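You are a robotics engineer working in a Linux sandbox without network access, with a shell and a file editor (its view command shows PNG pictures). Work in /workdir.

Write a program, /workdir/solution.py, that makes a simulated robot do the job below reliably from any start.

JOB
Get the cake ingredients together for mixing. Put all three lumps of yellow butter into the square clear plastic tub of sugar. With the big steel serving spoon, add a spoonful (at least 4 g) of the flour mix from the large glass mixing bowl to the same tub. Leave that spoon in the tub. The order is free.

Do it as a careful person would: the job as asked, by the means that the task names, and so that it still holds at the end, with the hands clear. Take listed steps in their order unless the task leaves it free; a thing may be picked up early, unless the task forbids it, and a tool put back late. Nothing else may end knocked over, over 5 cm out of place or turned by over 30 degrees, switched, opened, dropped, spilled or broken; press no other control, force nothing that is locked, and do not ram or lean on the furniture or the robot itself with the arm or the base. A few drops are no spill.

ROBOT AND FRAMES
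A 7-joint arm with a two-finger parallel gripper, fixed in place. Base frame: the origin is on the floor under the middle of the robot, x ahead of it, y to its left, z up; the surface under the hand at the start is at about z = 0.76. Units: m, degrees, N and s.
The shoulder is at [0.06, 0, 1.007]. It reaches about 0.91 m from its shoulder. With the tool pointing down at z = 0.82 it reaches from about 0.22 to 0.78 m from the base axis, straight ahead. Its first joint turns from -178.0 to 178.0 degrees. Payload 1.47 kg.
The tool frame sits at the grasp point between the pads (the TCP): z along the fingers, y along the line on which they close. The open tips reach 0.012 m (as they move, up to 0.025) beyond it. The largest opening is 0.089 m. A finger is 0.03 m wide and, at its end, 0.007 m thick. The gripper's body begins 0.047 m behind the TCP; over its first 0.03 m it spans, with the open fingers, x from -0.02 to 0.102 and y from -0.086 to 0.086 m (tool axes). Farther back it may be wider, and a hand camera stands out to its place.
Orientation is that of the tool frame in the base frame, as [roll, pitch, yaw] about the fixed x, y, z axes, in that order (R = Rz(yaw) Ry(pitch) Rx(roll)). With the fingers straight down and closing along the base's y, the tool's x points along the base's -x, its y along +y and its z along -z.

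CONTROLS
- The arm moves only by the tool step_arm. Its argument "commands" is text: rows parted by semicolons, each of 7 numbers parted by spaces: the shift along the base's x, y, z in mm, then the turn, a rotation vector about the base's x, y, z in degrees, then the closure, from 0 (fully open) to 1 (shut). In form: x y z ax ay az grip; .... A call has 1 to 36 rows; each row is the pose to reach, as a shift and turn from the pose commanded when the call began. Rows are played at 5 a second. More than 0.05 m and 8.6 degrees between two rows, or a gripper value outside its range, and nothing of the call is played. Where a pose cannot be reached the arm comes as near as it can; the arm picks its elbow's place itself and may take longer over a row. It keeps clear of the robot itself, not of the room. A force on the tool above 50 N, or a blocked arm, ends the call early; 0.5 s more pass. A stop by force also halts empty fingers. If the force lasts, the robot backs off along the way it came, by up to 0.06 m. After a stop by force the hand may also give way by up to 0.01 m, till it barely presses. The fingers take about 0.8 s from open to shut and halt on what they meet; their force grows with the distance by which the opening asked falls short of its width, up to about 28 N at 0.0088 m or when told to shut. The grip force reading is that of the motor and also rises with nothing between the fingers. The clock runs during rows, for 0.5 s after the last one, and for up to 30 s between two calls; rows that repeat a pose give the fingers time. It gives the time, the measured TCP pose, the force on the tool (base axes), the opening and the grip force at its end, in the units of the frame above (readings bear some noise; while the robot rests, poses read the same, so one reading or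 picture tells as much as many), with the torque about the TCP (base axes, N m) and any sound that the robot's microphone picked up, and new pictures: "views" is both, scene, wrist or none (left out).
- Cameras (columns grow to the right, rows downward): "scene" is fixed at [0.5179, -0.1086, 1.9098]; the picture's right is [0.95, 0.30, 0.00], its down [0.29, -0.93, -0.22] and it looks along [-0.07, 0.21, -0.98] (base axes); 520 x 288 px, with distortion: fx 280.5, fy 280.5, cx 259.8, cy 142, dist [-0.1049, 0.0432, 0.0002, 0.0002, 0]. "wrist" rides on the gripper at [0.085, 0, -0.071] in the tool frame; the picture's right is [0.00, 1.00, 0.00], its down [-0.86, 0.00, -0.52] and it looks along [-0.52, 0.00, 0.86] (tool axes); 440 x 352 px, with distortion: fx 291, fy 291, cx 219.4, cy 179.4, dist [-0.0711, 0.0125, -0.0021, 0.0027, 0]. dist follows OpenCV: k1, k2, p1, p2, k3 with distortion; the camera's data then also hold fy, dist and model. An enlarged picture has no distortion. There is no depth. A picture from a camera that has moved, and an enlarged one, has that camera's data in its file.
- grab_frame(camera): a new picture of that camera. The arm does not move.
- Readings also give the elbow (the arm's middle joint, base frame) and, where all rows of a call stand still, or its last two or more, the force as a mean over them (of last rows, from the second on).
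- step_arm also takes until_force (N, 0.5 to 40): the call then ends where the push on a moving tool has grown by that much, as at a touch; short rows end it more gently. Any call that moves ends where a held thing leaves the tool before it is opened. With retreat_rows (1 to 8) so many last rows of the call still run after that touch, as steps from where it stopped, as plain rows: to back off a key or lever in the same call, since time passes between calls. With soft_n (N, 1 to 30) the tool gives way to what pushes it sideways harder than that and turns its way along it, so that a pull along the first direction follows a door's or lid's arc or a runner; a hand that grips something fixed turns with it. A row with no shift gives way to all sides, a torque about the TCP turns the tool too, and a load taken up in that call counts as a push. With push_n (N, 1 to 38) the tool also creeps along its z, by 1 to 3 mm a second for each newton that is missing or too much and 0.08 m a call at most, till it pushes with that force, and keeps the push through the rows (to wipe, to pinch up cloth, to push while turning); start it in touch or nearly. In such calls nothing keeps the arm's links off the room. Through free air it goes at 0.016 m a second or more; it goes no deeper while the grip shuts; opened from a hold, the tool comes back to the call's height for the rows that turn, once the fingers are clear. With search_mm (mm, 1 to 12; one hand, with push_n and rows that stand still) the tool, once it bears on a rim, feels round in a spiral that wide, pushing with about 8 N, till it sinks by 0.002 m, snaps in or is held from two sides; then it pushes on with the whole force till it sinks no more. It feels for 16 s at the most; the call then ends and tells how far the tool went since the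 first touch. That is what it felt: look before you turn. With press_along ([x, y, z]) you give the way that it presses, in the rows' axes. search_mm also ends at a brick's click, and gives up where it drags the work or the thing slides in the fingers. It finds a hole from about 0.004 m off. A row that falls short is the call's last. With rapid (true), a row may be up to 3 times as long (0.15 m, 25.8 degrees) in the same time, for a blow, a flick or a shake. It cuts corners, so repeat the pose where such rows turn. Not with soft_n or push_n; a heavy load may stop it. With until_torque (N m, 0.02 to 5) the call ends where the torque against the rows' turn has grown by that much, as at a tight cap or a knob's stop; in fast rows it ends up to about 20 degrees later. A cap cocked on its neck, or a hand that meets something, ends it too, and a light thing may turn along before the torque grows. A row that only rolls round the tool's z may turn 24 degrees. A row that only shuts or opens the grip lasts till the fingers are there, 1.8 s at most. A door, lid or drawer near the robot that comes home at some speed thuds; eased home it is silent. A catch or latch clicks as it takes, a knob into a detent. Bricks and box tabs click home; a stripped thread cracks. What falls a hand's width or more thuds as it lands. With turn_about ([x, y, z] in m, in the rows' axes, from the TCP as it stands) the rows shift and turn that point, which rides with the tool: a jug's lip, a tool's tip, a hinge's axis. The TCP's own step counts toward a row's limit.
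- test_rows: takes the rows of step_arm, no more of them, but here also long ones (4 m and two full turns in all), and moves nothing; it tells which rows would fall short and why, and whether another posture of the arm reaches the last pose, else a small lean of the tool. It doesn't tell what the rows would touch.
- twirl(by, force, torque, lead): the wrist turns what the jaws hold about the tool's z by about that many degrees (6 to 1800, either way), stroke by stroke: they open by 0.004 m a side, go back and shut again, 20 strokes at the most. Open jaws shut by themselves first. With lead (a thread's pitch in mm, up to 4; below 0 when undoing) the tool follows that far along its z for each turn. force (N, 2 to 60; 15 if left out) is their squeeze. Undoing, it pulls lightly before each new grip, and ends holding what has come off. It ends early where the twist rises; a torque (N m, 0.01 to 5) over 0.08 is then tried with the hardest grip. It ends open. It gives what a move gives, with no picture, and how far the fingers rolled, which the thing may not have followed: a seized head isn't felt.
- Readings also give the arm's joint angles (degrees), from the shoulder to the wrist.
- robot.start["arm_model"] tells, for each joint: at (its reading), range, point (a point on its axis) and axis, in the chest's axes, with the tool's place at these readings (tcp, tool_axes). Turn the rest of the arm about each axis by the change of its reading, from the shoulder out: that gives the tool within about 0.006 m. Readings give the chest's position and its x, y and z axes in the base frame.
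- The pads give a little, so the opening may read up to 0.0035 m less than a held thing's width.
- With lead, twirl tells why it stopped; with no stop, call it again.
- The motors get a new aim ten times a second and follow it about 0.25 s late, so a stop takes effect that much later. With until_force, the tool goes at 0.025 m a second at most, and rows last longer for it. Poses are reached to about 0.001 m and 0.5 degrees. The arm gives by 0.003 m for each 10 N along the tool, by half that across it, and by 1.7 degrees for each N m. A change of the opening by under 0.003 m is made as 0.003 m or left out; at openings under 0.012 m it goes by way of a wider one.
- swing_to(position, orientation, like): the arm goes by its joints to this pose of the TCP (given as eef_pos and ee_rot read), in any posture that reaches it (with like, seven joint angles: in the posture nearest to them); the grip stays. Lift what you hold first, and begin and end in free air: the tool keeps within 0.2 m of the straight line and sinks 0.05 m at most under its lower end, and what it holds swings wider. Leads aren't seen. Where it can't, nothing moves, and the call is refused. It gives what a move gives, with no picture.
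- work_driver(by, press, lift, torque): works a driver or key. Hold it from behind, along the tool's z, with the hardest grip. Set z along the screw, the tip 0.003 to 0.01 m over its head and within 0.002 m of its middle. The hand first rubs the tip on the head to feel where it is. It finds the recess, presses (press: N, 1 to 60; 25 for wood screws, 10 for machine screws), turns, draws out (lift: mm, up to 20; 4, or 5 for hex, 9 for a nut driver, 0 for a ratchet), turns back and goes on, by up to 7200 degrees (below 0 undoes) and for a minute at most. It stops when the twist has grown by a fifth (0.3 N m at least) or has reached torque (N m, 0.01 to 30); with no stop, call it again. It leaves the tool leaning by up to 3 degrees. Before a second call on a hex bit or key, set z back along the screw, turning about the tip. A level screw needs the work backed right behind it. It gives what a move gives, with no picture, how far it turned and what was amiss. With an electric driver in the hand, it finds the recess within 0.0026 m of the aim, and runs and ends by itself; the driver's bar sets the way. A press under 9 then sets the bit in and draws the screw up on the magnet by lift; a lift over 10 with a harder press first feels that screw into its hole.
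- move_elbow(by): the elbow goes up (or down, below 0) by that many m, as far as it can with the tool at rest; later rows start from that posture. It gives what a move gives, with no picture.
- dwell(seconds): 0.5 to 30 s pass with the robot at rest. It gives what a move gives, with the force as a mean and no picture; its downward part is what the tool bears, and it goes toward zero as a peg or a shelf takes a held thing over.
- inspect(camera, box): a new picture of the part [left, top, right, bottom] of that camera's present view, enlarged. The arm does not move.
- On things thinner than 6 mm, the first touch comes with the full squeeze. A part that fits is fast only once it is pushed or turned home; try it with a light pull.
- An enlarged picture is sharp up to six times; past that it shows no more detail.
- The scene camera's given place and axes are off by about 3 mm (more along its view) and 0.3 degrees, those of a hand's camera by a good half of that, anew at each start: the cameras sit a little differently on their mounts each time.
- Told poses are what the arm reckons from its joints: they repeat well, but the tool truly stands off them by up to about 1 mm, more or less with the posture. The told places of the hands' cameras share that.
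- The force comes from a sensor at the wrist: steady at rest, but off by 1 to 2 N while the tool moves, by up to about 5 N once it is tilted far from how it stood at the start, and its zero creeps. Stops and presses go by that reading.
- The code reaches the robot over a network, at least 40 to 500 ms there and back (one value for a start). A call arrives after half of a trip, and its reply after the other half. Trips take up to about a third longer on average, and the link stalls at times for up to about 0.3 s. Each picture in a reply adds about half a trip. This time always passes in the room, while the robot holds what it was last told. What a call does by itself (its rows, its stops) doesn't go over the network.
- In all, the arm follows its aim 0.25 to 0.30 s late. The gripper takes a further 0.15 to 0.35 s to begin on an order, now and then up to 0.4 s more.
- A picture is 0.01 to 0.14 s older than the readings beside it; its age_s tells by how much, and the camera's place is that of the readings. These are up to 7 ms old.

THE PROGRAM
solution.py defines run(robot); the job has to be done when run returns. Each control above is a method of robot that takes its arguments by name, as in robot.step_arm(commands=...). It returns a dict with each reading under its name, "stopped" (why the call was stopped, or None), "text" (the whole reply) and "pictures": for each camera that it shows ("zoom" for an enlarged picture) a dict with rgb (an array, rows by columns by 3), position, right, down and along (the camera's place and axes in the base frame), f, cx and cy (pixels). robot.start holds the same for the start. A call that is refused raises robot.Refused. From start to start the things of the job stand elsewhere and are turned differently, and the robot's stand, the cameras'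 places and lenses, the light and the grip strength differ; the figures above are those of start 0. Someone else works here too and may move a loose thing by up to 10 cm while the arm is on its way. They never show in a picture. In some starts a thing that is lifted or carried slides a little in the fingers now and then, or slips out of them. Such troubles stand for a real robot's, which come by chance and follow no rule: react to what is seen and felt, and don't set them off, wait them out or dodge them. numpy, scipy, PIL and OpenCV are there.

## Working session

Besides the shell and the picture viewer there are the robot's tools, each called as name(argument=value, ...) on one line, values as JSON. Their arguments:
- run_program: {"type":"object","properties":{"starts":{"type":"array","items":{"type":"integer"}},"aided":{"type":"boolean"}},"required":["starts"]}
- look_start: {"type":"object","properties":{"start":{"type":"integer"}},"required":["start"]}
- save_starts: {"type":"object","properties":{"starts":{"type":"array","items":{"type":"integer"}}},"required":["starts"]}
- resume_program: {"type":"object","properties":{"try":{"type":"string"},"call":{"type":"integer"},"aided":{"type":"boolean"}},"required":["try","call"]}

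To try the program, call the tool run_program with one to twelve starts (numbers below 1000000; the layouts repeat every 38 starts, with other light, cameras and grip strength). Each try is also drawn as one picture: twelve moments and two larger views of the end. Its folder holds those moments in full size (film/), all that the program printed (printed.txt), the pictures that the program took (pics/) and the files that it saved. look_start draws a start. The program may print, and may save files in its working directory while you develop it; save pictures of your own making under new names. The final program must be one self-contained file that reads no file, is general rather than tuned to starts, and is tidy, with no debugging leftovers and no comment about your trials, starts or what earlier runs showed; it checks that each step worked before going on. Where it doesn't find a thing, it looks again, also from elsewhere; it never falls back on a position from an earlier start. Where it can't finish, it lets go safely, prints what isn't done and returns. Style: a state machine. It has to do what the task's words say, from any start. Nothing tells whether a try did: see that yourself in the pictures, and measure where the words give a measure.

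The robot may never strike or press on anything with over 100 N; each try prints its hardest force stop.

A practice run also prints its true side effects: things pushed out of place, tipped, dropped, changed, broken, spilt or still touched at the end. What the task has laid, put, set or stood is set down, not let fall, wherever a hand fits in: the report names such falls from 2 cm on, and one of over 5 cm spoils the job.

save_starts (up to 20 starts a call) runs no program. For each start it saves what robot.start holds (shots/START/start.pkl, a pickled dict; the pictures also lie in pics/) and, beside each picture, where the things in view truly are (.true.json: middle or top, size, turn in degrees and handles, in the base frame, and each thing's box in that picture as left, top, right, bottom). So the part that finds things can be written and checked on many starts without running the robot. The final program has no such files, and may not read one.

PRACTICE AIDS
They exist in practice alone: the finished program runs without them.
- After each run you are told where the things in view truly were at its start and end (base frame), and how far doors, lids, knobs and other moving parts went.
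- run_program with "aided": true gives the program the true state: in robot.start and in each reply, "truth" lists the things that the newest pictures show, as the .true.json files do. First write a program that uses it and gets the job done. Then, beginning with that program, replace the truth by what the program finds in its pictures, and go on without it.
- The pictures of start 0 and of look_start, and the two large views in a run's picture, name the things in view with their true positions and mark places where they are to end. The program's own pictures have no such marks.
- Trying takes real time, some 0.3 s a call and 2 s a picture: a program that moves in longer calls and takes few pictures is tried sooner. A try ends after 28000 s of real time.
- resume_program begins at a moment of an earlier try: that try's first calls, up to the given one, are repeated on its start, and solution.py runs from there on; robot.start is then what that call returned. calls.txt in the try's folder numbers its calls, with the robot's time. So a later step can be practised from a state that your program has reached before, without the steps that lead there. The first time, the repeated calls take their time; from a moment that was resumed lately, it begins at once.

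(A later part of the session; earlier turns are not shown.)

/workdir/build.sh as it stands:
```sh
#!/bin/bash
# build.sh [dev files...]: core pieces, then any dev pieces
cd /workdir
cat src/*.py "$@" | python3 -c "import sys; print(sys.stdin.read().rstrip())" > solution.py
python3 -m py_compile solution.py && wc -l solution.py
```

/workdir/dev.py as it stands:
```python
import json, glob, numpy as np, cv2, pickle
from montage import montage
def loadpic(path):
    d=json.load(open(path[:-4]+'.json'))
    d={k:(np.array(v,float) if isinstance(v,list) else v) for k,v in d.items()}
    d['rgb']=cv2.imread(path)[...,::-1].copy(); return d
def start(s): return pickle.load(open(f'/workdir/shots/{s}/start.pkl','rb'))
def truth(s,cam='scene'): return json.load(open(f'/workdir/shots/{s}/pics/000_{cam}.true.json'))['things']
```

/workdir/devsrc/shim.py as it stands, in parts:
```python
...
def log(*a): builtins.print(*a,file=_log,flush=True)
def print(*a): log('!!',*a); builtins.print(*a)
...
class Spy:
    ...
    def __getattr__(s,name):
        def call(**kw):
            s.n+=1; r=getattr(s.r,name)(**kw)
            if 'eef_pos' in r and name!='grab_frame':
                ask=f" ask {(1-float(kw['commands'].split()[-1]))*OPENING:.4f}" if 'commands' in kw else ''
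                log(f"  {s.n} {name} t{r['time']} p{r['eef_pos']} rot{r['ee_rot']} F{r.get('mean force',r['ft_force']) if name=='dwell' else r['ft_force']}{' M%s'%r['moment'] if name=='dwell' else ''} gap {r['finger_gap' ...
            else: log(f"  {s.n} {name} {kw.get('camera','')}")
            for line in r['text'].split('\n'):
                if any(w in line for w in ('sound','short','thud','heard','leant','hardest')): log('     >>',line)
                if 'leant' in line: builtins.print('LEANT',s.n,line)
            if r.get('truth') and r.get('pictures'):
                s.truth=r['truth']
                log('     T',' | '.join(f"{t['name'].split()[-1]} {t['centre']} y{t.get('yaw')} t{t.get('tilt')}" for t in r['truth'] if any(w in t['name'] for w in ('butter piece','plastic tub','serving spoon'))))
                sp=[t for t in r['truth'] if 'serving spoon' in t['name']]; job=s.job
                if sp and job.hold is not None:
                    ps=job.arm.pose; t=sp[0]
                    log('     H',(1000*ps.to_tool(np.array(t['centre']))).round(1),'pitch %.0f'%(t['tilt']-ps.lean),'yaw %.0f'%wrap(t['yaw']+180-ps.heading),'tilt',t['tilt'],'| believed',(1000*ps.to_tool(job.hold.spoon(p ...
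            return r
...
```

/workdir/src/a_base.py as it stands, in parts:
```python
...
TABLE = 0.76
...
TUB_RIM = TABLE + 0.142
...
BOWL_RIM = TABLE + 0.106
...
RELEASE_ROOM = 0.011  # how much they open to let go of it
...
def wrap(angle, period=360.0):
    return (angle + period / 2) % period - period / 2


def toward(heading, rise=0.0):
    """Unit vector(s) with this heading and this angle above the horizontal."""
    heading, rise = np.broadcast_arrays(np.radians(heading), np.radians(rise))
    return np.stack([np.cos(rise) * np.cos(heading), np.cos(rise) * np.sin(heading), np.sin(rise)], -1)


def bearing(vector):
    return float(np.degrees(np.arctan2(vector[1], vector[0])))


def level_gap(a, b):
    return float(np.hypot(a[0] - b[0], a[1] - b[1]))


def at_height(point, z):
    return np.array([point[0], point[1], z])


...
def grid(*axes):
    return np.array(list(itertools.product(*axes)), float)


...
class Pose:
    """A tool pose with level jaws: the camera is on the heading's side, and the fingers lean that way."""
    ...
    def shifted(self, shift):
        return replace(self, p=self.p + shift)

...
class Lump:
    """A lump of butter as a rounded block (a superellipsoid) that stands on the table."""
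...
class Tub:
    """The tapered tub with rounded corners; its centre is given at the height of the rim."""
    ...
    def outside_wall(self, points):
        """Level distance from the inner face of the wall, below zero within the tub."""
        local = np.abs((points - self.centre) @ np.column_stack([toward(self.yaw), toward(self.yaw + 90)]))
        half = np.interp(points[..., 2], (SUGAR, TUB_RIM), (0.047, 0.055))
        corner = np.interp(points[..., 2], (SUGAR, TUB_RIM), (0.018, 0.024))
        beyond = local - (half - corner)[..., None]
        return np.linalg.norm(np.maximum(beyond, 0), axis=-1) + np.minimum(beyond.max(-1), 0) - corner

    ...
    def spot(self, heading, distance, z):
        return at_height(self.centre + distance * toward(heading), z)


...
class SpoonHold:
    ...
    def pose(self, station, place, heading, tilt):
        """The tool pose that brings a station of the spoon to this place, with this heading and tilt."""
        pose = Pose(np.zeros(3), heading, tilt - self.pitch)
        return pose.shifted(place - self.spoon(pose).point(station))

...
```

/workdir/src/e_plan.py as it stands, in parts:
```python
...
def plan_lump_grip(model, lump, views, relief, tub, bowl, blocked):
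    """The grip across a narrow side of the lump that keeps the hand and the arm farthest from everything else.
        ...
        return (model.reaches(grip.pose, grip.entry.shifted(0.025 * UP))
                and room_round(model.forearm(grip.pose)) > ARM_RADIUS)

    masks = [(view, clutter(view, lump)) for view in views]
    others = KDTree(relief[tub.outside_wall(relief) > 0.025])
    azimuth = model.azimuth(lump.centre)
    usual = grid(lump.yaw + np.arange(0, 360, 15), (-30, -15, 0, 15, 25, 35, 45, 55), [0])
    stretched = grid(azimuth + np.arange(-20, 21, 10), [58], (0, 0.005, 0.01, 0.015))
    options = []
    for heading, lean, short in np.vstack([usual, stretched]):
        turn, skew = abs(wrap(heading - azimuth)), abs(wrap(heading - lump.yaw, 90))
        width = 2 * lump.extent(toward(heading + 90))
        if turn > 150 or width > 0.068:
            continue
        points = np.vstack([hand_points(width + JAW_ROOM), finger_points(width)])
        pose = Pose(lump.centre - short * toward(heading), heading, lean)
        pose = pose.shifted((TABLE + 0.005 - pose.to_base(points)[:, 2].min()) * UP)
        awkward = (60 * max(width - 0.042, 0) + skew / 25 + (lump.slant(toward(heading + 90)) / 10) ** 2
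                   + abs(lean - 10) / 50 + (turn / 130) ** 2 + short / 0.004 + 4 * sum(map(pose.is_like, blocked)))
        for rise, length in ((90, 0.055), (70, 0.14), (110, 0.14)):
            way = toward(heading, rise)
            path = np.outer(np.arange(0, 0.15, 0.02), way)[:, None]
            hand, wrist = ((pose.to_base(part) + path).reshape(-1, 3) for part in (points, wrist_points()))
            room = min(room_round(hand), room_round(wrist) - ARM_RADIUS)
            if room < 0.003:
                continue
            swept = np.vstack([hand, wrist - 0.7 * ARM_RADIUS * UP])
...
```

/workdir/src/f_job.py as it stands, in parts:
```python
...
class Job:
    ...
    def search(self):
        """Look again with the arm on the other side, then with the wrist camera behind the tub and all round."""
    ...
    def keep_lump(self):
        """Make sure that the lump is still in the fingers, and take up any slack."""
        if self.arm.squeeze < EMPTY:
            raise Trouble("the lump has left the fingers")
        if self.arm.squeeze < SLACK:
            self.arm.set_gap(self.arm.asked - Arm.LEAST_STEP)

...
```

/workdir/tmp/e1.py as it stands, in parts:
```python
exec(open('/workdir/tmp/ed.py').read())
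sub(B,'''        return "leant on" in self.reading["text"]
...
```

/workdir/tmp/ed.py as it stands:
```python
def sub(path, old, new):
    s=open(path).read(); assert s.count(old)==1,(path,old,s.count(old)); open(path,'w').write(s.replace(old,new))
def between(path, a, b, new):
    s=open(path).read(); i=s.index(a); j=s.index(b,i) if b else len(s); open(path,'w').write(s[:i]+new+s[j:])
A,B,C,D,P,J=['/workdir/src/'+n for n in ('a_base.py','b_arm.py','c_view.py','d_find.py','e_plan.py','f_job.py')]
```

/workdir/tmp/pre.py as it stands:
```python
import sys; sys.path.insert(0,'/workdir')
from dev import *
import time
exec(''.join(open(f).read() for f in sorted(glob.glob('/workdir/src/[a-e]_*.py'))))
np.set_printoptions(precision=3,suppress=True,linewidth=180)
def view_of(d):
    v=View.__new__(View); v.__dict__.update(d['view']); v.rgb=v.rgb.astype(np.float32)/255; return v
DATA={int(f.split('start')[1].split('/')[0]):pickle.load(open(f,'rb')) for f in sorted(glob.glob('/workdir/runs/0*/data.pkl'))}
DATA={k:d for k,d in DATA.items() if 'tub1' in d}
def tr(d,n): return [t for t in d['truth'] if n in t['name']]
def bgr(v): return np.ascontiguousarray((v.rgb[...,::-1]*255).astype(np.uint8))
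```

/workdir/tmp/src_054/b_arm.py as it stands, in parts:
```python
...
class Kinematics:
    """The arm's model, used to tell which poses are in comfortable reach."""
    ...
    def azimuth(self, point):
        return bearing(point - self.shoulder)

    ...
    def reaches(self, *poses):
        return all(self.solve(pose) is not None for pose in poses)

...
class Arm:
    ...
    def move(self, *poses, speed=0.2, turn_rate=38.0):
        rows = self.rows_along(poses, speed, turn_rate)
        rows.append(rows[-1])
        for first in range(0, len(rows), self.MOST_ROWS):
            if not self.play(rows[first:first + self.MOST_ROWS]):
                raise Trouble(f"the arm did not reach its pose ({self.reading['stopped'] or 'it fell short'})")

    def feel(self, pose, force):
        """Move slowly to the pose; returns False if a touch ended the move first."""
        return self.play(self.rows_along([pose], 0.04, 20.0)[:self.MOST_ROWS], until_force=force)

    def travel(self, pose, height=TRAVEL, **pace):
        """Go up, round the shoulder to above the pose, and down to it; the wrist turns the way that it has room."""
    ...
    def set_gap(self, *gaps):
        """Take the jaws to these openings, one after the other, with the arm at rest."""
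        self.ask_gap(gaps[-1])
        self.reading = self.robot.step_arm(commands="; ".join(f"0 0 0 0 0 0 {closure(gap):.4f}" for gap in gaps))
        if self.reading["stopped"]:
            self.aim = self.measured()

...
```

```bash
cd /workdir && for p in "scoop: the held" "size_up_lump: no way" "carry_spoon: the flour is no" "release_lump: the held" "carry_spoon: the tub is not" "size_up_spoon: the spoon is not" "no lump lies"; do echo "$p: $(grep -l "$p" runs/*/printed.txt | sed 's/runs.//;s/.printed.txt//' | tr '\n' ' ')"; done; f=$(grep -l "scoop: the held" runs/*/log.txt); grep -B14 -A30 "scoop: the held" $f | cut -c1-220
```

```text
scoop: the held: 031_start119 
size_up_lump: no way: 012_start10 012_start5 024_start107 028_start113 
carry_spoon: the flour is no: 024_start103 
release_lump: the held: 024_start107 028_start104 028_start106 
carry_spoon: the tub is not: 020_start34 020_start5 
size_up_spoon: the spoon is not: 012_start9 023_start5 039_start176 
no lump lies: 030_start117 032_start138 032_start139 
  20 step_arm t51.1 p[0.7103, -0.0365, 0.9902] rot[-179.7, -29.2, -81.1] F[0.3, 0.1, 1.6] gap 0.0301 sq 0.0 ask 0.0300 q[21, 36, -23, 71, -17, 73, 89] 
   -> 
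STATE size_up_spoon cpu 5.8
  21 step_arm t54.6 p[0.7271, -0.0119, 1.0646] rot[179.9, -20.4, -1.0] F[0.2, 0.2, 0.5] gap 0.0887 sq 0.1 ask 0.0888 q[2, 22, -3, 79, 1, 59, -1] 
  22 grab_frame wrist
     T piece [0.671, 0.375, 0.784] y-32.0 t0 | tub [0.531, 0.201, 0.831] y-45.0 t0 | piece [0.729, 0.296, 0.789] y-2.0 t0 | piece [0.585, 0.582, 0.782] y121.0 t0 | spoon [0.716, -0.068, 0.834] y100.0 t34
   -> (array([ 0.705, -0.012,  0.866]), Spoon(centre=array([ 0.716, -0.058,  0.833]), heading=np.float64(277.8643871358344), tilt=np.float64(33.52316756146577)))
STATE grip_spoon cpu 6.7
  23 step_arm t59.4 p[0.7111, -0.025, 0.8874] rot[179.8, -27.6, -82.2] F[-0.1, -0.3, 1.4] gap 0.0301 sq 0.2 ask 0.0300 q[21, 41, -22, 78, -15, 62, 94] 
  24 step_arm t62.4 p[0.7146, -0.0481, 0.8436] rot[179.8, -27.6, -82.2] F[0.0, -0.2, 2.1] gap 0.0301 sq 0.1 ask 0.0300 q[19, 45, -22, 80, -15, 56, 94] 
  25 step_arm t63.8 p[0.7144, -0.0479, 0.8435] rot[179.8, -27.5, -82.1] F[-0.2, 0.2, 1.9] gap 0.0092 sq 27.5 ask 0.0000 q[19, 45, -22, 80, -15, 56, 94] 
   -> SpoonHold(pitch=6)
STATE scoop cpu 6.7
  26 step_arm t67.1 p[0.7142, -0.0437, 0.8878] rot[-179.8, 0.3, -82.1] F[-1.4, 0.2, -0.1] gap 0.0 sq 22.6 ask 0.0000 q[2, 42, -9, 71, 7, 68, 75] stopped in row 14: the held thing left the tool
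!! scoop: the held thing slipped out of the fingers
STATE recover cpu 6.8
  27 dwell t68.6 p[0.7144, -0.0439, 0.888] rot[-179.8, 0.4, -82.1] F[-0.62, 0.1, 0.23] M[-0.02, -0.08, -0.01] gap 0.0 sq 22.4 q[2, 42, -9, 71, 7, 68, 75] 
  28 step_arm t70.0 p[0.7144, -0.0439, 0.8881] rot[-179.8, 0.4, -82.1] F[-0.5, 0.1, 0.2] gap 0.0301 sq 0.1 ask 0.0300 q[2, 42, -9, 71, 7, 68, 75] 
  29 step_arm t72.2 p[0.7143, -0.044, 0.9582] rot[-179.8, 0.4, -82.1] F[-0.9, -0.6, 0.1] gap 0.0301 sq 0.0 ask 0.0300 q[2, 40, -9, 62, 6, 78, 75] 
   -> 
STATE survey cpu 6.8
  30 step_arm t76.7 p[0.2921, -0.3501, 1.1001] rot[-180.0, -9.9, -56.4] F[-0.2, 0.0, 0.3] gap 0.0301 sq 0.0 ask 0.0300 q[-24, -22, -26, 117, -11, 73, 9] 
  31 swing_to t78.1 p[0.2917, -0.3501, 1.1004] rot[-180.0, -9.9, -56.4] F[-0.2, -0.2, 0.8] gap 0.0301 sq 0.0 q[-55, -19, -1, 117, 0, 72, 0] 
  32 grab_frame scene
     T piece [0.671, 0.375, 0.784] y-32.0 t0 | tub [0.531, 0.201, 0.831] y-45.0 t0 | piece [0.729, 0.296, 0.789] y-2.0 t0 | piece [0.585, 0.582, 0.782] y121.0 t0 | spoon [0.712, -0.066, 0.839] y96.0 t28
  33 inspect scene
     T piece [0.671, 0.375, 0.784] y-32.0 t0 | tub [0.531, 0.201, 0.831] y-45.0 t0 | piece [0.729, 0.296, 0.789] y-2.0 t0 | piece [0.585, 0.582, 0.782] y121.0 t0 | spoon [0.712, -0.066, 0.839] y96.0 t28
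   -> (Tub(centre=array([0.533, 0.203, 0.902]), yaw=np.float64(-44.910046707985515)), array([ 0.705, -0.012,  0.866]), None, 0)
STATE size_up_spoon cpu 8.9
  34 step_arm t84.7 p[0.7274, -0.0116, 1.0649] rot[-180.0, -20.2, -1.0] F[-0.1, -0.1, 1.0] gap 0.0887 sq 0.1 ask 0.0888 q[-20, 24, 24, 78, -12, 60, 7] 
  35 swing_to t86.0 p[0.7269, -0.012, 1.0651] rot[-179.8, -20.1, -1.1] F[0.1, -0.1, 0.5] gap 0.0887 sq 0.1 q[-1, 22, 0, 78, 0, 59, 0] 
  36 grab_frame wrist
     T piece [0.671, 0.375, 0.784] y-32.0 t0 | tub [0.531, 0.201, 0.831] y-45.0 t0 | piece [0.729, 0.296, 0.789] y-2.0 t0 | piece [0.585, 0.582, 0.782] y121.0 t0 | spoon [0.712, -0.066, 0.839] y96.0 t28
   -> (array([ 0.706, -0.012,  0.866]), Spoon(centre=array([ 0.71 , -0.059,  0.833]), heading=np.float64(275.992661812467), tilt=np.float64(33.46721079796082)))
STATE grip_spoon cpu 9.9
  37 step_arm t90.9 p[0.7069, -0.027, 0.8874] rot[179.9, -27.4, -83.9] F[0.4, 0.1, 2.0] gap 0.0301 sq 0.1 ask 0.0300 q[19, 40, -18, 78, -18, 63, 97] 
  38 step_arm t93.7 p[0.7093, -0.0504, 0.8431] rot[179.9, -27.4, -84.0] F[0.5, 0.1, 2.0] gap 0.0301 sq 0.1 ask 0.0300 q[17, 44, -19, 81, -17, 57, 97] 
  39 step_arm t95.1 p[0.7093, -0.0503, 0.8431] rot[180.0, -27.4, -84.0] F[0.7, 0.3, 2.2] gap 0.0092 sq 28.1 ask 0.0000 q[17, 44, -19, 81, -17, 57, 97] 
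   -> SpoonHold(pitch=6)
STATE scoop cpu 10.0
  40 step_arm t98.8 p[0.7092, -0.0457, 0.8879] rot[179.8, 1.3, -83.8] F[-0.6, 0.1, -0.6] gap 0.0092 sq 28.2 ask 0.0000 q[0, 41, -6, 72, 6, 68, 77] 
  41 grab_frame wrist
     T piece [0.671, 0.375, 0.784] y-32.0 t0 | tub [0.531, 0.201, 0.831] y-45.0 t0 | piece [0.729, 0.296, 0.789] y-2.0 t0 | piece [0.585, 0.582, 0.782] y121.0 t0 | spoon [0.71, -0.057, 0.877] y96.0 t1
     H [11.4 -0.1 11.1] pitch 2 yaw 0 tilt 1 | believed [ 2.7  0.  13.7] SpoonHold(pitch=6)
   -> SpoonHold(pitch=np.float64(3.0))
```

```bash
cd /workdir && for r in 024_start107 028_start113; do echo == $r; cat runs/$r/printed.txt | uniq -c; grep -B3 "no way" runs/$r/log.txt | cut -c1-300 | head -8; grep -- "-> (Tub" runs/$r/log.txt | cut -c1-220 | tail -3; done; grep -l "Not done" runs/0[3-5]*/printed.txt
```

```text
== 024_start107
      1 carry_lump: the held thing slipped out of the fingers
      1 release_lump: the held thing slipped out of the fingers
      5 size_up_lump: no way was found to grip the lump
      1 carry_lump: the held thing slipped out of the fingers
      3 grip_lump: the held thing slipped out of the fingers
      1 carry_lump: the held thing slipped out of the fingers
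      1 release_lump: the held thing slipped out of the fingers
      1 Not done. Not known to be in the tub: 1 of the lumps of butter.
  76 swing_to t185.6 p[0.302, 0.7105, 1.0102] rot[-179.8, -19.9, 71.0] F[0.0, 0.0, -0.6] gap 0.0888 sq 0.1 q[70, 46, 1, 50, -1, 64, 0] 
  77 grab_frame wrist
     T piece [0.123, 0.603, 0.784] y51.0 t0 | tub [0.345, 0.61, 0.831] y-29.0 t0 | piece [0.28, 0.7, 0.773] y50.0 t106 | piece [0.34, 0.633, 0.798] y-79.0 t33 | spoon [0.539, 0.525, 0.833] y-128.0 t33
!! size_up_lump: no way was found to grip the lump
--
  86 swing_to t210.8 p[0.3019, 0.7101, 1.0096] rot[179.8, -20.0, 71.4] F[0.1, 0.0, -0.6] gap 0.0888 sq 0.0 q[71, 46, 1, 51, -1, 64, 0] 
  87 grab_frame wrist
     T piece [0.123, 0.603, 0.784] y51.0 t0 | tub [0.345, 0.61, 0.831] y-29.0 t0 | piece [0.28, 0.7, 0.773] y50.0 t106 | piece [0.34, 0.633, 0.798] y-79.0 t33 | spoon [0.539, 0.525, 0.833] y-128.0 t33
   -> (Tub(centre=array([0.352, 0.611, 0.902]), yaw=np.float64(-28.804380837980005)), array([0.516, 0.489, 0.866]), array([0.135, 0.61 , 0.784]), 145)
   -> (Tub(centre=array([0.352, 0.611, 0.902]), yaw=np.float64(-28.94477174280138)), array([0.516, 0.489, 0.866]), None, 207)
   -> (Tub(centre=array([0.348, 0.61 , 0.902]), yaw=np.float64(-29.546848605641685)), SpoonHold(pitch=np.float64(15.5)))
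== 028_start113
      1 grip_lump: the lump is not between the fingers
     15 size_up_lump: no way was found to grip the lump
      1 Not done. Not known to be in the tub: 3 of the lumps of butter, a spoonful of flour, the spoon.
  21 swing_to t56.5 p[0.547, -0.5853, 1.01] rot[179.8, -20.0, -50.0] F[-0.4, -0.2, -0.2] gap 0.0889 sq 0.1 q[-50, 51, -1, 41, 1, 68, 0] 
  22 grab_frame wrist
     T piece [0.436, -0.626, 0.784] y59.0 t0 | tub [0.219, -0.635, 0.831] y170.0 t0 | piece [0.631, -0.673, 0.789] y165.0 t0 | piece [0.367, -0.637, 0.782] y93.0 t0 | spoon [-0.01, -0.702, 0.833] y97.0 t33
!! size_up_lump: no way was found to grip the lump
--
  29 step_arm t97.0 p[0.547, -0.5855, 1.0094] rot[-179.6, -19.9, -50.6] F[-0.7, -0.4, -0.1] gap 0.0889 sq 0.1 ask 0.0888 q[-50, 51, 0, 40, 1, 68, 0] 
  30 grab_frame wrist
     T piece [0.436, -0.626, 0.784] y59.0 t0 | tub [0.219, -0.635, 0.831] y170.0 t0 | piece [0.631, -0.673, 0.789] y165.0 t0 | piece [0.367, -0.637, 0.782] y93.0 t0 | spoon [-0.01, -0.702, 0.833] y97.0 t33
   -> (Tub(centre=array([ 0.217, -0.642,  0.902]), yaw=np.float64(-10.483359378817028)), array([-0.017, -0.66 ,  0.866]), array([ 0.63 , -0.685,  0.784]), 0)
   -> (Tub(centre=array([ 0.217, -0.642,  0.902]), yaw=np.float64(-10.516267917640477)), array([-0.017, -0.66 ,  0.866]), array([ 0.63 , -0.685,  0.784]), 0)
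   -> (Tub(centre=array([ 0.217, -0.642,  0.902]), yaw=np.float64(-10.463384027909214)), array([-0.017, -0.66 ,  0.866]), array([ 0.63 , -0.685,  0.784]), 0)
runs/032_start139/printed.txt
runs/039_start176/printed.txt
runs/054_start200/printed.txt
runs/056_start200/printed.txt
```

```bash
cd /workdir && cat > tmp/t_ring.py <<'E'
exec(open('/workdir/tmp/pre.py').read())
rng=np.random.default_rng(1)
class Blank:
    def sample(s,m,p,o): return np.zeros(len(p))
clutter=lambda v,l:None
for s in [int(a) for a in sys.argv[1:]]:
  T=truth(s); tt=[t for t in T if 'plastic tub' in t['name']][0]; tub=Tub(at_height(tt['centre'],TUB_RIM),tt['yaw'])
  bowl=at_height([t for t in T if 'glass mixing' in t['name']][0]['centre'],BOWL_RIM); K=Kinematics(start(s)); az=K.azimuth(tub.centre)
  for wall in (0.028,0.045,0.065):
    row=''
    for a in range(0,240,30):
      d=[d for d in np.arange(0.05,0.2,0.002) if tub.outside_wall(tub.spot(az+a,d,TABLE))>=wall][0]
      lump=Lump(tub.spot(az+a,d,TABLE+0.024),rng.uniform(0,180),(0.021,0.019,0.024))
      try: g=plan_lump_grip(K,lump,[Blank()],np.zeros((0,3)),tub,bowl,[]); row+=' t%4.0f l%3.0f |'%(wrap(g.pose.heading-az),g.pose.lean)
      except Trouble: row+='    NONE    |'
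    print(s,'r %.2f'%level_gap(tub.centre,K.shoulder),wall,row,flush=True)
E
(timeout 560 python3 tmp/t_ring.py 31 10 20 27 > tmp/o0.txt & timeout 560 python3 tmp/t_ring.py 23 1 25 30 > tmp/o1.txt; wait); cat tmp/o0.txt tmp/o1.txt
```

```text
31 r 0.67 0.028     NONE    |    NONE    |    NONE    |    NONE    |    NONE    | t -16 l 58 |    NONE    |    NONE    |
31 r 0.67 0.045     NONE    |    NONE    |    NONE    |    NONE    | t -66 l 55 | t 152 l-30 | t -10 l 58 | t -15 l 58 |
31 r 0.67 0.065     NONE    |    NONE    | t -58 l 25 | t 102 l-30 | t -50 l 45 | t -14 l 45 | t  22 l 45 | t -38 l 25 |
10 r 0.47 0.028     NONE    |    NONE    |    NONE    |    NONE    |    NONE    |    NONE    |    NONE    |    NONE    |
10 r 0.47 0.045  t  13 l-30 |    NONE    | t  56 l-30 | t  96 l-30 | t 118 l-30 | t 146 l-30 |    NONE    | t-148 l-30 |
10 r 0.47 0.065  t   1 l-15 | t  39 l-30 | t  83 l-30 | t -67 l 45 | t -53 l 45 | t -22 l 45 | t -22 l 45 | t  22 l 45 |
20 r 0.46 0.028     NONE    |    NONE    |    NONE    |    NONE    | t -64 l 45 |    NONE    |    NONE    |    NONE    |
20 r 0.46 0.045     NONE    | t  26 l-30 | t  74 l-30 | t  76 l-30 | t 115 l-30 | t 157 l-30 |    NONE    | t-149 l-30 |
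20 r 0.46 0.065  t   6 l-30 | t  27 l-30 | t  90 l-30 | t  91 l-30 | t -59 l 45 | t -31 l 45 | t -42 l 45 | t-117 l-30 |
27 r 0.38 0.028     NONE    |    NONE    |    NONE    |    NONE    | t -61 l 45 |    NONE    |    NONE    |    NONE    |
27 r 0.38 0.045  t  -3 l-30 | t  27 l-30 | t  61 l-30 | t  81 l-30 | t 118 l-30 | t -21 l  0 |    NONE    | t-138 l-30 |
27 r 0.38 0.065  t -25 l-30 | t  40 l-30 | t  62 l-30 | t  90 l-30 | t -36 l 45 | t -46 l 45 | t -60 l 55 | t-121 l-30 |
23 r 0.57 0.028     NONE    |    NONE    |    NONE    |    NONE    |    NONE    | t -23 l 45 |    NONE    | t   5 l 58 |
23 r 0.57 0.045     NONE    |    NONE    | t  67 l-30 | t 103 l-30 | t 110 l-30 | t 148 l-30 | t  10 l 58 | t-152 l-30 |
23 r 0.57 0.065     NONE    | t -71 l 55 | t  73 l-30 | t 113 l-30 | t -69 l 45 | t -33 l 45 | t   3 l 45 | t  33 l 45 |
1 r 0.55 0.028     NONE    |    NONE    |    NONE    |    NONE    | t -56 l 45 |    NONE    |    NONE    |    NONE    |
1 r 0.55 0.045     NONE    |    NONE    |    NONE    | t  81 l-30 | t 118 l-30 | t -19 l 35 | t -10 l 58 | t  32 l 55 |
1 r 0.55 0.065  t -59 l-15 | t -96 l 15 | t  82 l-30 | t -68 l 45 | t -53 l 45 | t -23 l 45 | t -22 l 45 | t  21 l 45 |
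25 r 0.46 0.028     NONE    |    NONE    |    NONE    |    NONE    | t -59 l 45 |    NONE    |    NONE    | t  27 l 45 |
25 r 0.46 0.045     NONE    | t  32 l-30 | t  65 l-30 | t  82 l-30 | t 121 l-30 | t -17 l 35 | t  -7 l  0 | t-143 l-30 |
25 r 0.46 0.065  t  -3 l-30 | t  33 l-30 | t  81 l-30 | t  97 l-30 | t -53 l 45 | t -25 l 45 | t -21 l 45 | t  24 l 45 |
30 r 0.43 0.028     NONE    |    NONE    |    NONE    | t -92 l 45 |    NONE    |    NONE    |    NONE    |    NONE    |
30 r 0.43 0.045  t  -8 l-30 | t  37 l-30 | t  57 l-30 | t  91 l-30 | t 128 l-30 | t -40 l 35 |    NONE    | t-142 l-30 |
30 r 0.43 0.065  t -14 l-30 | t  50 l-30 | t  43 l-30 | t -65 l 45 | t -40 l 45 | t -36 l 45 | t -50 l 15 | t  69 l 45 |
```

```bash
cd /workdir && cat > tmp/t_wall.py <<'E'
exec(open('/workdir/tmp/pre.py').read())
import re
rows=[]
for f in sorted(glob.glob('runs/0[2-5]*/log.txt')):
    s=int(f.split('start')[1].split('/')[0]); T=truth(s%38); tt=[t for t in T if 'plastic tub' in t['name']]
    if not tt: continue
    tub=Tub(at_height(tt[0]['centre'],TUB_RIM),tt[0]['yaw']); orig=[t['centre'] for t in T if 'butter piece' in t['name']]
    last='';seen=[]
    for l in open(f):
        if l.startswith('!!'): last=l[3:40].strip()
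        m=re.search(r'-> \(Lump\(centre=array\(\[(.*?)\]',l)
        if m:
            c=np.array([float(x) for x in m.group(1).split(',')]); d=min(level_gap(c,o) for o in orig)
            if not any(level_gap(c,q)<0.01 for q in seen): rows.append((float(tub.outside_wall(at_height(c,TABLE))),d,f[5:17],last))
            seen.append(c)
o=[r[0] for r in rows if r[1]<0.012]; print('original',len(o),np.percentile(o,[0,1,5,25]))
for kind in ('slipped','other'):
    mv=sorted(r for r in rows if r[1]>=0.012 and (('slip' in r[3])==(kind=='slipped'))); print(kind,len(mv),np.array([r[0] for r in mv]))
    print([(round(r[0],3),r[2],r[3]) for r in mv[:5]])
E
python3 tmp/t_wall.py
```

```text
original 301 [0.061 0.069 0.092 0.154]
slipped 16 [0.04  0.057 0.058 0.09  0.091 0.098 0.121 0.143 0.153 0.186 0.186 0.187 0.198 0.239 0.287 0.289]
[(0.04, '030_start117', 'carry_lump: the held thing slipped ou'), (0.057, '033_start146', 'carry_lump: the held thing slipped ou'), (0.058, '028_start111', 'carry_lump: the held thing slipped ou'), (0.09, '028_start111', 'grip_lump: the held thing slipped out'), (0.091, '032_start130', 'carry_lump: the held thing slipped ou')]
other 24 [0.042 0.059 0.064 0.103 0.121 0.127 0.169 0.182 0.188 0.189 0.192 0.214 0.22  0.221 0.227 0.229 0.24  0.254 0.255 0.255 0.273 0.285 0.288 0.314]
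[(0.042, '038_start164', 'grip_lump: the lump is not between th'), (0.059, '024_start107', 'size_up_lump: no way was found to gri'), (0.064, '032_start138', 'size_up_lump: no lump lies where one'), (0.103, '024_start102', 'grip_lump: the lump is not between th'), (0.121, '030_start127', 'grip_lump: the lump is not between th')]
```

```bash
cd /workdir && cp -r src tmp/src_057 && python3 - <<'E'
exec(open('tmp/ed.py').read())
sub(P,"""    options = []
    for heading, lean, short in np.vstack([usual, stretched]):
""","""    to_tub = bearing(tub.centre - lump.centre) + np.arange(-60, 61, 15)
    cramped = np.vstack([grid(to_tub, (45, 58), (0.006, 0.012)), grid(to_tub + 180, (-45, -30, -18), (-0.006, -0.012))])
    options = []
    for heading, lean, short in np.vstack([usual, stretched, cramped]):
""")
sub(P,"+ short / 0.004 + 4 * sum(map(pose.is_like, blocked)))","+ abs(short) / 0.004 + 4 * sum(map(pose.is_like, blocked)))")
E
(timeout 570 python3 tmp/t_ring.py 31 10 20  > tmp/o0.txt & timeout 570 python3 tmp/t_ring.py 23 1 25 > tmp/o1.txt; wait); cat tmp/o0.txt tmp/o1.txt
```

```text
31 r 0.67 0.028     NONE    |    NONE    |    NONE    |    NONE    | t 105 l-30 | t -16 l 58 |    NONE    |    NONE    |
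31 r 0.67 0.045     NONE    |    NONE    |    NONE    | t  90 l-30 | t -66 l 55 | t -15 l 45 | t -10 l 58 | t -15 l 58 |
31 r 0.67 0.065     NONE    |    NONE    | t 120 l-30 | t 102 l-30 | t -50 l 45 | t -14 l 45 | t  22 l 45 | t -30 l 45 |
10 r 0.47 0.028  t  15 l-30 |    NONE    | t  45 l-30 | t 105 l-30 | t 120 l-30 | t 135 l-30 | t-150 l-30 | t-150 l-30 |
10 r 0.47 0.045  t  13 l-30 | t  30 l-30 | t  56 l-30 | t  96 l-30 | t 120 l-30 | t 146 l-30 | t-150 l-30 | t-150 l-30 |
10 r 0.47 0.065  t   1 l-15 | t  39 l-30 | t  83 l-30 | t -67 l 45 | t -53 l 45 | t -22 l 45 | t -22 l 45 | t  22 l 45 |
20 r 0.46 0.028     NONE    | t  30 l-30 | t  75 l-30 | t  75 l-30 | t 120 l-30 | t 150 l-30 |    NONE    | t-150 l-30 |
20 r 0.46 0.045  t -15 l-30 | t  30 l-30 | t  75 l-30 | t  75 l-30 | t 115 l-30 | t 157 l-30 | t 150 l-30 | t-149 l-30 |
20 r 0.46 0.065  t   6 l-30 | t  27 l-30 | t  90 l-30 | t  91 l-30 | t -59 l 45 | t -31 l 45 | t -45 l 45 | t-117 l-30 |
23 r 0.57 0.028     NONE    |    NONE    | t  75 l-30 | t  90 l-30 | t 105 l-30 | t 150 l-30 |    NONE    | t  15 l 45 |
23 r 0.57 0.045     NONE    |    NONE    | t  67 l-30 | t  90 l-30 | t 110 l-30 | t -30 l 58 | t  15 l 58 | t-150 l-30 |
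23 r 0.57 0.065     NONE    | t  75 l-18 | t  73 l-30 | t 113 l-30 | t -69 l 45 | t -33 l 45 | t   3 l 45 | t  33 l 45 |
1 r 0.55 0.028     NONE    |    NONE    |    NONE    | t  75 l-30 | t 120 l-30 |    NONE    | t -15 l 58 | t-135 l-30 |
1 r 0.55 0.045     NONE    | t  60 l-18 | t  75 l-30 | t  81 l-30 | t 118 l-30 | t -30 l 58 | t -10 l 58 | t  32 l 55 |
1 r 0.55 0.065  t -59 l-15 | t  75 l-18 | t  82 l-30 | t -68 l 45 | t -53 l 45 | t -23 l 45 | t -22 l 45 | t  21 l 45 |
25 r 0.46 0.028     NONE    | t  30 l-30 | t  75 l-30 | t  75 l-30 | t 120 l-30 | t 150 l-30 |    NONE    | t  30 l 58 |
25 r 0.46 0.045  t -15 l-30 | t  30 l-30 | t  60 l-30 | t  75 l-30 | t 121 l-30 | t -15 l 45 | t  -7 l  0 | t-150 l-30 |
25 r 0.46 0.065  t  -3 l-30 | t  33 l-30 | t  81 l-30 | t  97 l-30 | t -53 l 45 | t -25 l 45 | t -21 l 45 | t  24 l 45 |
```

```bash
cd /workdir && cat > devsrc/cram.py <<'E'

_cheapest=cheapest
FORCE={'on':False,'lump':None}
def cheapest(options,feasible,what):
    options=list(options)
    if what=='grip the lump' and FORCE['on']:
        c=FORCE['job'].lump.centre
        forced=[o for o in options if o[1].pose.lean==-30 and level_gap(o[1].pose.p,c)>0.011]
        try: g=_cheapest(forced,feasible,what); FORCE['used']=True; return g
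        except Trouble: FORCE['used']=False
    return _cheapest(options,feasible,what)
def SETUP(job):
    FORCE.update(on=True,job=job,used=False); count=[0]
    carry=job.carry_lump; rng=np.random.default_rng(int(abs(job.scene.eye[0])*1e5))
    def carry_lump():
        if not (FORCE['on'] and FORCE['used']): FORCE['on']=True; return carry()
        job.keep_lump(); tub=job.tub; K=job.model; az=K.azimuth(tub.centre)
        for a in list(rng.permutation(np.arange(45,200,15))):
            d=[d for d in np.arange(0.05,0.2,0.002) if tub.outside_wall(tub.spot(az+a,d,TABLE))>=0.029][0]
            c=tub.spot(az+a,d,job.lump.centre[2]); e=0.001
            n=bearing([tub.outside_wall(c+[e,0,0])-tub.outside_wall(c),tub.outside_wall(c+[0,e,0])-tub.outside_wall(c)])
            pose=Pose(at_height(c+0.012*toward(n),job.grip.pose.p[2]+0.001),n,-30); entry=pose.shifted(0.14*toward(n,70))
            if abs(wrap(n-K.azimuth(c)))<145 and K.reaches(pose,entry): break
        else: return carry()
        log('CRAM at',a,c)
        job.arm.travel(entry); job.arm.feel(pose,3.0); job.arm.set_gap(job.arm.gap+RELEASE_ROOM); job.held=None; job.arm.move(entry,speed=0.06)
        FORCE['on']=False
        return job.survey
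    job.carry_lump=carry_lump
    def size_up_spoon(): return None
    job.size_up_spoon=size_up_spoon
E
./build.sh devsrc/shim.py devsrc/cram.py
```

```text
1724 solution.py
```

run_program(starts=[10,20,25,27], aided=true)

```text
start 10: the program ran to its end; ended at 323 s after 156 calls; force stops 0; side effects: none; picture: runs/058_start10/film.png
truly, at the start (base frame, m): butter piece middle [0.529, 0.471, 0.784], turned 84.0 degrees; clear plastic tub middle [0.492, 0.192, 0.831], turned -125.0 degrees; butter piece middle [0.691, 0.305, 0.789], turned 103.0 degrees; butter piece middle [0.712, 0.499, 0.782], turned -33.0 degrees; steel serving spoon middle [0.752, -0.01, 0.833], turned -173.0 degrees; large glass mixing bowl middle [0.704, -0.017, 0.813], turned -90.0 degrees
truly, at the end (base frame, m): butter piece middle [0.489, 0.202, 0.793], turned -17.0 degrees; clear plastic tub middle [0.492, 0.191, 0.831], turned -126.0 degrees; butter piece middle [0.526, 0.203, 0.825], turned 108.0 degrees; butter piece middle [0.5, 0.165, 0.798], turned 18.0 degrees; steel serving spoon middle [0.752, -0.01, 0.833], turned -173.0 degrees; large glass mixing bowl middle [0.704, -0.017, 0.813], turned -90.0 degrees
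truly, parts that move: salt mill plunger slides from 0 (shut) to 16 (open) mm: -0 at the start, -0 to -0 on the way, -0 at the end
grip_lump: the lump is no longer where it was seen
Not done. Not known to be in the tub: a spoonful of flour, the spoon.

start 20: the program ran to its end; ended at 759 s after 306 calls; force stops 0; side effects: none; picture: runs/058_start20/film.png
truly, at the start (base frame, m): butter piece middle [0.283, 0.268, 0.784], turned 93.0 degrees; clear plastic tub middle [0.478, 0.186, 0.831], turned -76.0 degrees; butter piece middle [0.422, 0.44, 0.789], turned 33.0 degrees; butter piece middle [0.65, 0.421, 0.782], turned -106.0 degrees; steel serving spoon middle [0.702, -0.01, 0.833], turned -173.0 degrees; large glass mixing bowl middle [0.654, -0.017, 0.813], turned -90.0 degrees
truly, at the end (base frame, m): butter piece middle [0.491, 0.187, 0.787], turned 162.0 degrees; clear plastic tub middle [0.48, 0.185, 0.831], turned -76.0 degrees; butter piece middle [0.508, 0.168, 0.822], turned 73.0 degrees; butter piece middle [0.447, 0.198, 0.792], turned 74.0 degrees; steel serving spoon middle [0.702, -0.01, 0.833], turned -173.0 degrees; large glass mixing bowl middle [0.654, -0.017, 0.813], turned -90.0 degrees
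truly, parts that move: salt mill plunger slides from 0 (shut) to 16 (open) mm: -0 at the start, -0 to -0 on the way, -0 at the end
grip_lump: the lump is no longer where it was seen
grip_lump: the lump is no longer where it was seen
Not done. Not known to be in the tub: a spoonful of flour, the spoon.

start 25: the program ran to its end; ended at 708 s after 295 calls; force stops 0; side effects: none; picture: runs/058_start25/film.png
truly, at the start (base frame, m): butter piece middle [0.463, 0.477, 0.784], turned -105.0 degrees; clear plastic tub middle [0.496, 0.142, 0.831], turned 95.0 degrees; butter piece middle [0.354, 0.315, 0.789], turned 144.0 degrees; butter piece middle [0.632, 0.31, 0.782], turned 132.0 degrees; steel serving spoon middle [0.702, -0.06, 0.833], turned -173.0 degrees; large glass mixing bowl middle [0.654, -0.067, 0.813], turned -90.0 degrees
truly, at the end (base frame, m): butter piece middle [0.516, 0.128, 0.789], turned 29.0 degrees; clear plastic tub middle [0.496, 0.141, 0.831], turned 95.0 degrees; butter piece middle [0.472, 0.124, 0.808], turned 147.0 degrees; butter piece middle [0.494, 0.167, 0.795], turned 136.0 degrees; steel serving spoon middle [0.702, -0.06, 0.833], turned -173.0 degrees; large glass mixing bowl middle [0.654, -0.067, 0.813], turned -90.0 degrees
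truly, parts that move: salt mill plunger slides from 0 (shut) to 16 (open) mm: -0 at the start, -0 to -0 on the way, -0 at the end; kitchen scale tare button slides from 0 (shut) to 2 (open) mm: -0 at the start, -0 to -0 on the way, -0 at the end
grip_lump: the lump is no longer where it was seen
grip_lump: the held thing slipped
release_lump: the held thing slipped
search: no more butter that can be taken is to be seen on the table
Not done. Not known to be in the tub: a spoonful of flour, the spoon.

start 27: the program ran to its end; ended at 609 s after 270 calls; force stops 0; side effects: none; picture: runs/058_start27/film.png
truly, at the start (base frame, m): butter piece middle [0.552, 0.388, 0.784], turned 87.0 degrees; clear plastic tub middle [0.427, 0.113, 0.831], turned 1.0 degrees; butter piece middle [0.515, 0.445, 0.789], turned 100.0 degrees; butter piece middle [0.429, 0.486, 0.782], turned -180.0 degrees; steel serving spoon middle [0.702, -0.06, 0.833], turned -173.0 degrees; large glass mixing bowl middle [0.654, -0.067, 0.813], turned -90.0 degrees
truly, at the end (base frame, m): butter piece middle [0.399, 0.145, 0.814], turned -70.0 degrees; clear plastic tub middle [0.428, 0.113, 0.831], turned 0.0 degrees; butter piece middle [0.451, 0.09, 0.819], turned 112.0 degrees; butter piece middle [0.433, 0.121, 0.787], turned 69.0 degrees; steel serving spoon middle [0.702, -0.06, 0.833], turned -173.0 degrees; large glass mixing bowl middle [0.654, -0.067, 0.813], turned -90.0 degrees
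truly, parts that move: salt mill plunger slides from 0 (shut) to 16 (open) mm: -0 at the start, -0 to -0 on the way, -0 at the end
Not done. Not known to be in the tub: a spoonful of flour, the spoon.
```

```bash
cd /workdir && cat > tmp/t_cram.py <<'E'
exec(open('/workdir/tmp/pre.py').read())
import re
for f in sorted(glob.glob(f'runs/{sys.argv[1]}/log.txt')):
    print('==',f); s=int(f.split('start')[1].split('/')[0]); T=truth(s%38); tt=[t for t in T if 'plastic tub' in t['name']]
    tub=Tub(at_height(tt[0]['centre'],TUB_RIM),tt[0]['yaw']); last=''
    for l in open(f):
        l=l.replace('np.float64','')
        if l.startswith(('!!','CRAM','STATE search')) or 'leant' in l: print('  ',l.strip()[:100])
        if l.startswith('     T'): last=l
        m=re.search(r'-> \(Lump\(centre=array\(\[(.*?)\].*?yaw=\(?([-\d.e]+).*?half=\((.*?)\)\).*?p=array\(\[(.*?)\].*?heading=\(?([-\d.]+).*?lean=\(?([-\d.]+).*width=\(?([\d.]+)',l)
        if m:
            c,p=(np.array([float(x) for x in m.group(k).split(',')]) for k in (1,4))
            tr=[(np.array(eval(a)),b) for a,b in re.findall(r'piece (\[.*?\]) (y\S+ t\S+)',last)]; t=min(tr,key=lambda t:level_gap(t[0],c)) if tr else (c,'')
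            print('   lump wall %.3f err'%tub.outside_wall(at_height(t[0],TABLE)),(c-t[0]).round(3),t[1],'yaw %.0f'%float(m.group(2)),'short %.3f heading %.0f lean %s w %.3f'%(level_gap(c,p),float(m.group(5)),m.group(6),float(m.group(7))))
E
python3 tmp/t_cram.py '058*'
```

```text
== runs/058_start10/log.txt
   lump wall 0.225 err [ 0.     0.003 -0.002] y84.0 t0 yaw 174 short 0.011 heading 142 lean -30.0 w 0.044
   !! grip_lump: the lump is no longer where it was seen
   lump wall 0.308 err [ 0.001  0.003 -0.002] y83.0 t0 yaw 85 short 0.000 heading 85 lean 15.0 w 0.039
   lump wall 0.331 err [-0.001  0.001  0.001] y-33.0 t0 yaw 55 short 0.000 heading 400 lean 35.0 w 0.044
   lump wall 0.173 err [0.001 0.001 0.   ] y103.0 t0 yaw 17 short 0.000 heading 17 lean 25.0 w 0.037
   !! Not done. Not known to be in the tub: a spoonful of flour, the spoon.
== runs/058_start20/log.txt
   lump wall 0.213 err [-0.001  0.003 -0.001] y33.0 t0 yaw 116 short 0.011 heading 117 lean -30.0 w 0.040
   !! grip_lump: the lump is no longer where it was seen
   lump wall 0.282 err [-0.001  0.002 -0.001] y31.0 t0 yaw 115 short 0.013 heading 117 lean -30.0 w 0.040
   CRAM at 135 [0.395 0.216 0.788]
   lump wall 0.153 err [-0.001  0.002 -0.003] y93.0 t0 yaw 92 short 0.000 heading 362 lean -15.0 w 0.040
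   lump wall 0.232 err [0.    0.003 0.002] y-106.0 t0 yaw 57 short 0.000 heading 147 lean -15.0 w 0.044
   lump wall 0.029 err [-0.005  0.    -0.006] y81.0 t0 yaw 78 short 0.012 heading 176 lean -30.0 w 0.044
   !! grip_lump: the lump is no longer where it was seen
   lump wall 0.029 err [-0.001  0.002  0.   ] y81.0 t0 yaw 169 short 0.012 heading 175 lean -30.0 w 0.047
   CRAM at 120 [0.405 0.239 0.789]
   STATE search cpu 85.5
   lump wall 0.029 err [-0.002  0.004  0.   ] y48.0 t0 yaw 129 short 0.012 heading 130 lean -30.0 w 0.042
   !! Not done. Not known to be in the tub: a spoonful of flour, the spoon.
== runs/058_start25/log.txt
   lump wall 0.157 err [0.003 0.002 0.   ] y132.0 t0 yaw 44 short 0.012 heading 111 lean -30.0 w 0.040
   !! grip_lump: the lump is no longer where it was seen
   lump wall 0.161 err [0.004 0.001 0.   ] y117.0 t0 yaw 119 short 0.000 heading 389 lean 15.0 w 0.041
   lump wall 0.166 err [0.002 0.002 0.   ] y144.0 t0 yaw 58 short 0.012 heading 142 lean -30.0 w 0.054
   CRAM at 45 [0.533 0.216 0.789]
   lump wall 0.290 err [ 0.002  0.001 -0.001] y-105.0 t0 yaw 76 short 0.000 heading 76 lean 35.0 w 0.037
   lump wall 0.025 err [0.003 0.001 0.   ] y75.0 t0 yaw 167 short 0.012 heading 78 lean -30.0 w 0.053
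   CRAM at 45 [0.537 0.22  0.789]
   lump wall 0.029 err [0.002 0.001 0.   ] y72.0 t0 yaw 164 short 0.012 heading 77 lean -30.0 w 0.053
   !! grip_lump: the held thing slipped
   lump wall 0.077 err [0.002 0.002 0.   ] y58.0 t0 yaw 59 short 0.000 heading 59 lean -15.0 w 0.053
   !! release_lump: the held thing slipped
   STATE search cpu 97.5
   !! search: no more butter that can be taken is to be seen on the table
   !! Not done. Not known to be in the tub: a spoonful of flour, the spoon.
== runs/058_start27/log.txt
   lump wall 0.246 err [ 0.003  0.005 -0.002] y87.0 t0 yaw 86 short 0.012 heading 111 lean -30.0 w 0.043
   CRAM at 90 [0.408 0.19  0.782]
   lump wall 0.326 err [0.003 0.006 0.001] y-180.0 t0 yaw 0 short 0.000 heading 90 lean 25.0 w 0.043
   lump wall 0.290 err [0.003 0.004 0.   ] y100.0 t0 yaw 104 short 0.012 heading 136 lean -30.0 w 0.054
   CRAM at 135 [0.355 0.153 0.789]
   lump wall 0.026 err [ 0.004  0.005 -0.002] y70.0 t0 yaw 160 short 0.012 heading 89 lean -30.0 w 0.042
   lump wall 0.025 err [-0.002 -0.005 -0.003] y129.0 t0 yaw 5 short 0.012 heading 170 lean -30.0 w 0.048
   CRAM at 60 [0.447 0.191 0.786]
   lump wall 0.030 err [ 0.003  0.003 -0.001] y47.0 t0 yaw -45 short 0.012 heading 75 lean -30.0 w 0.054
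   !! Not done. Not known to be in the tub: a spoonful of flour, the spoon.
```

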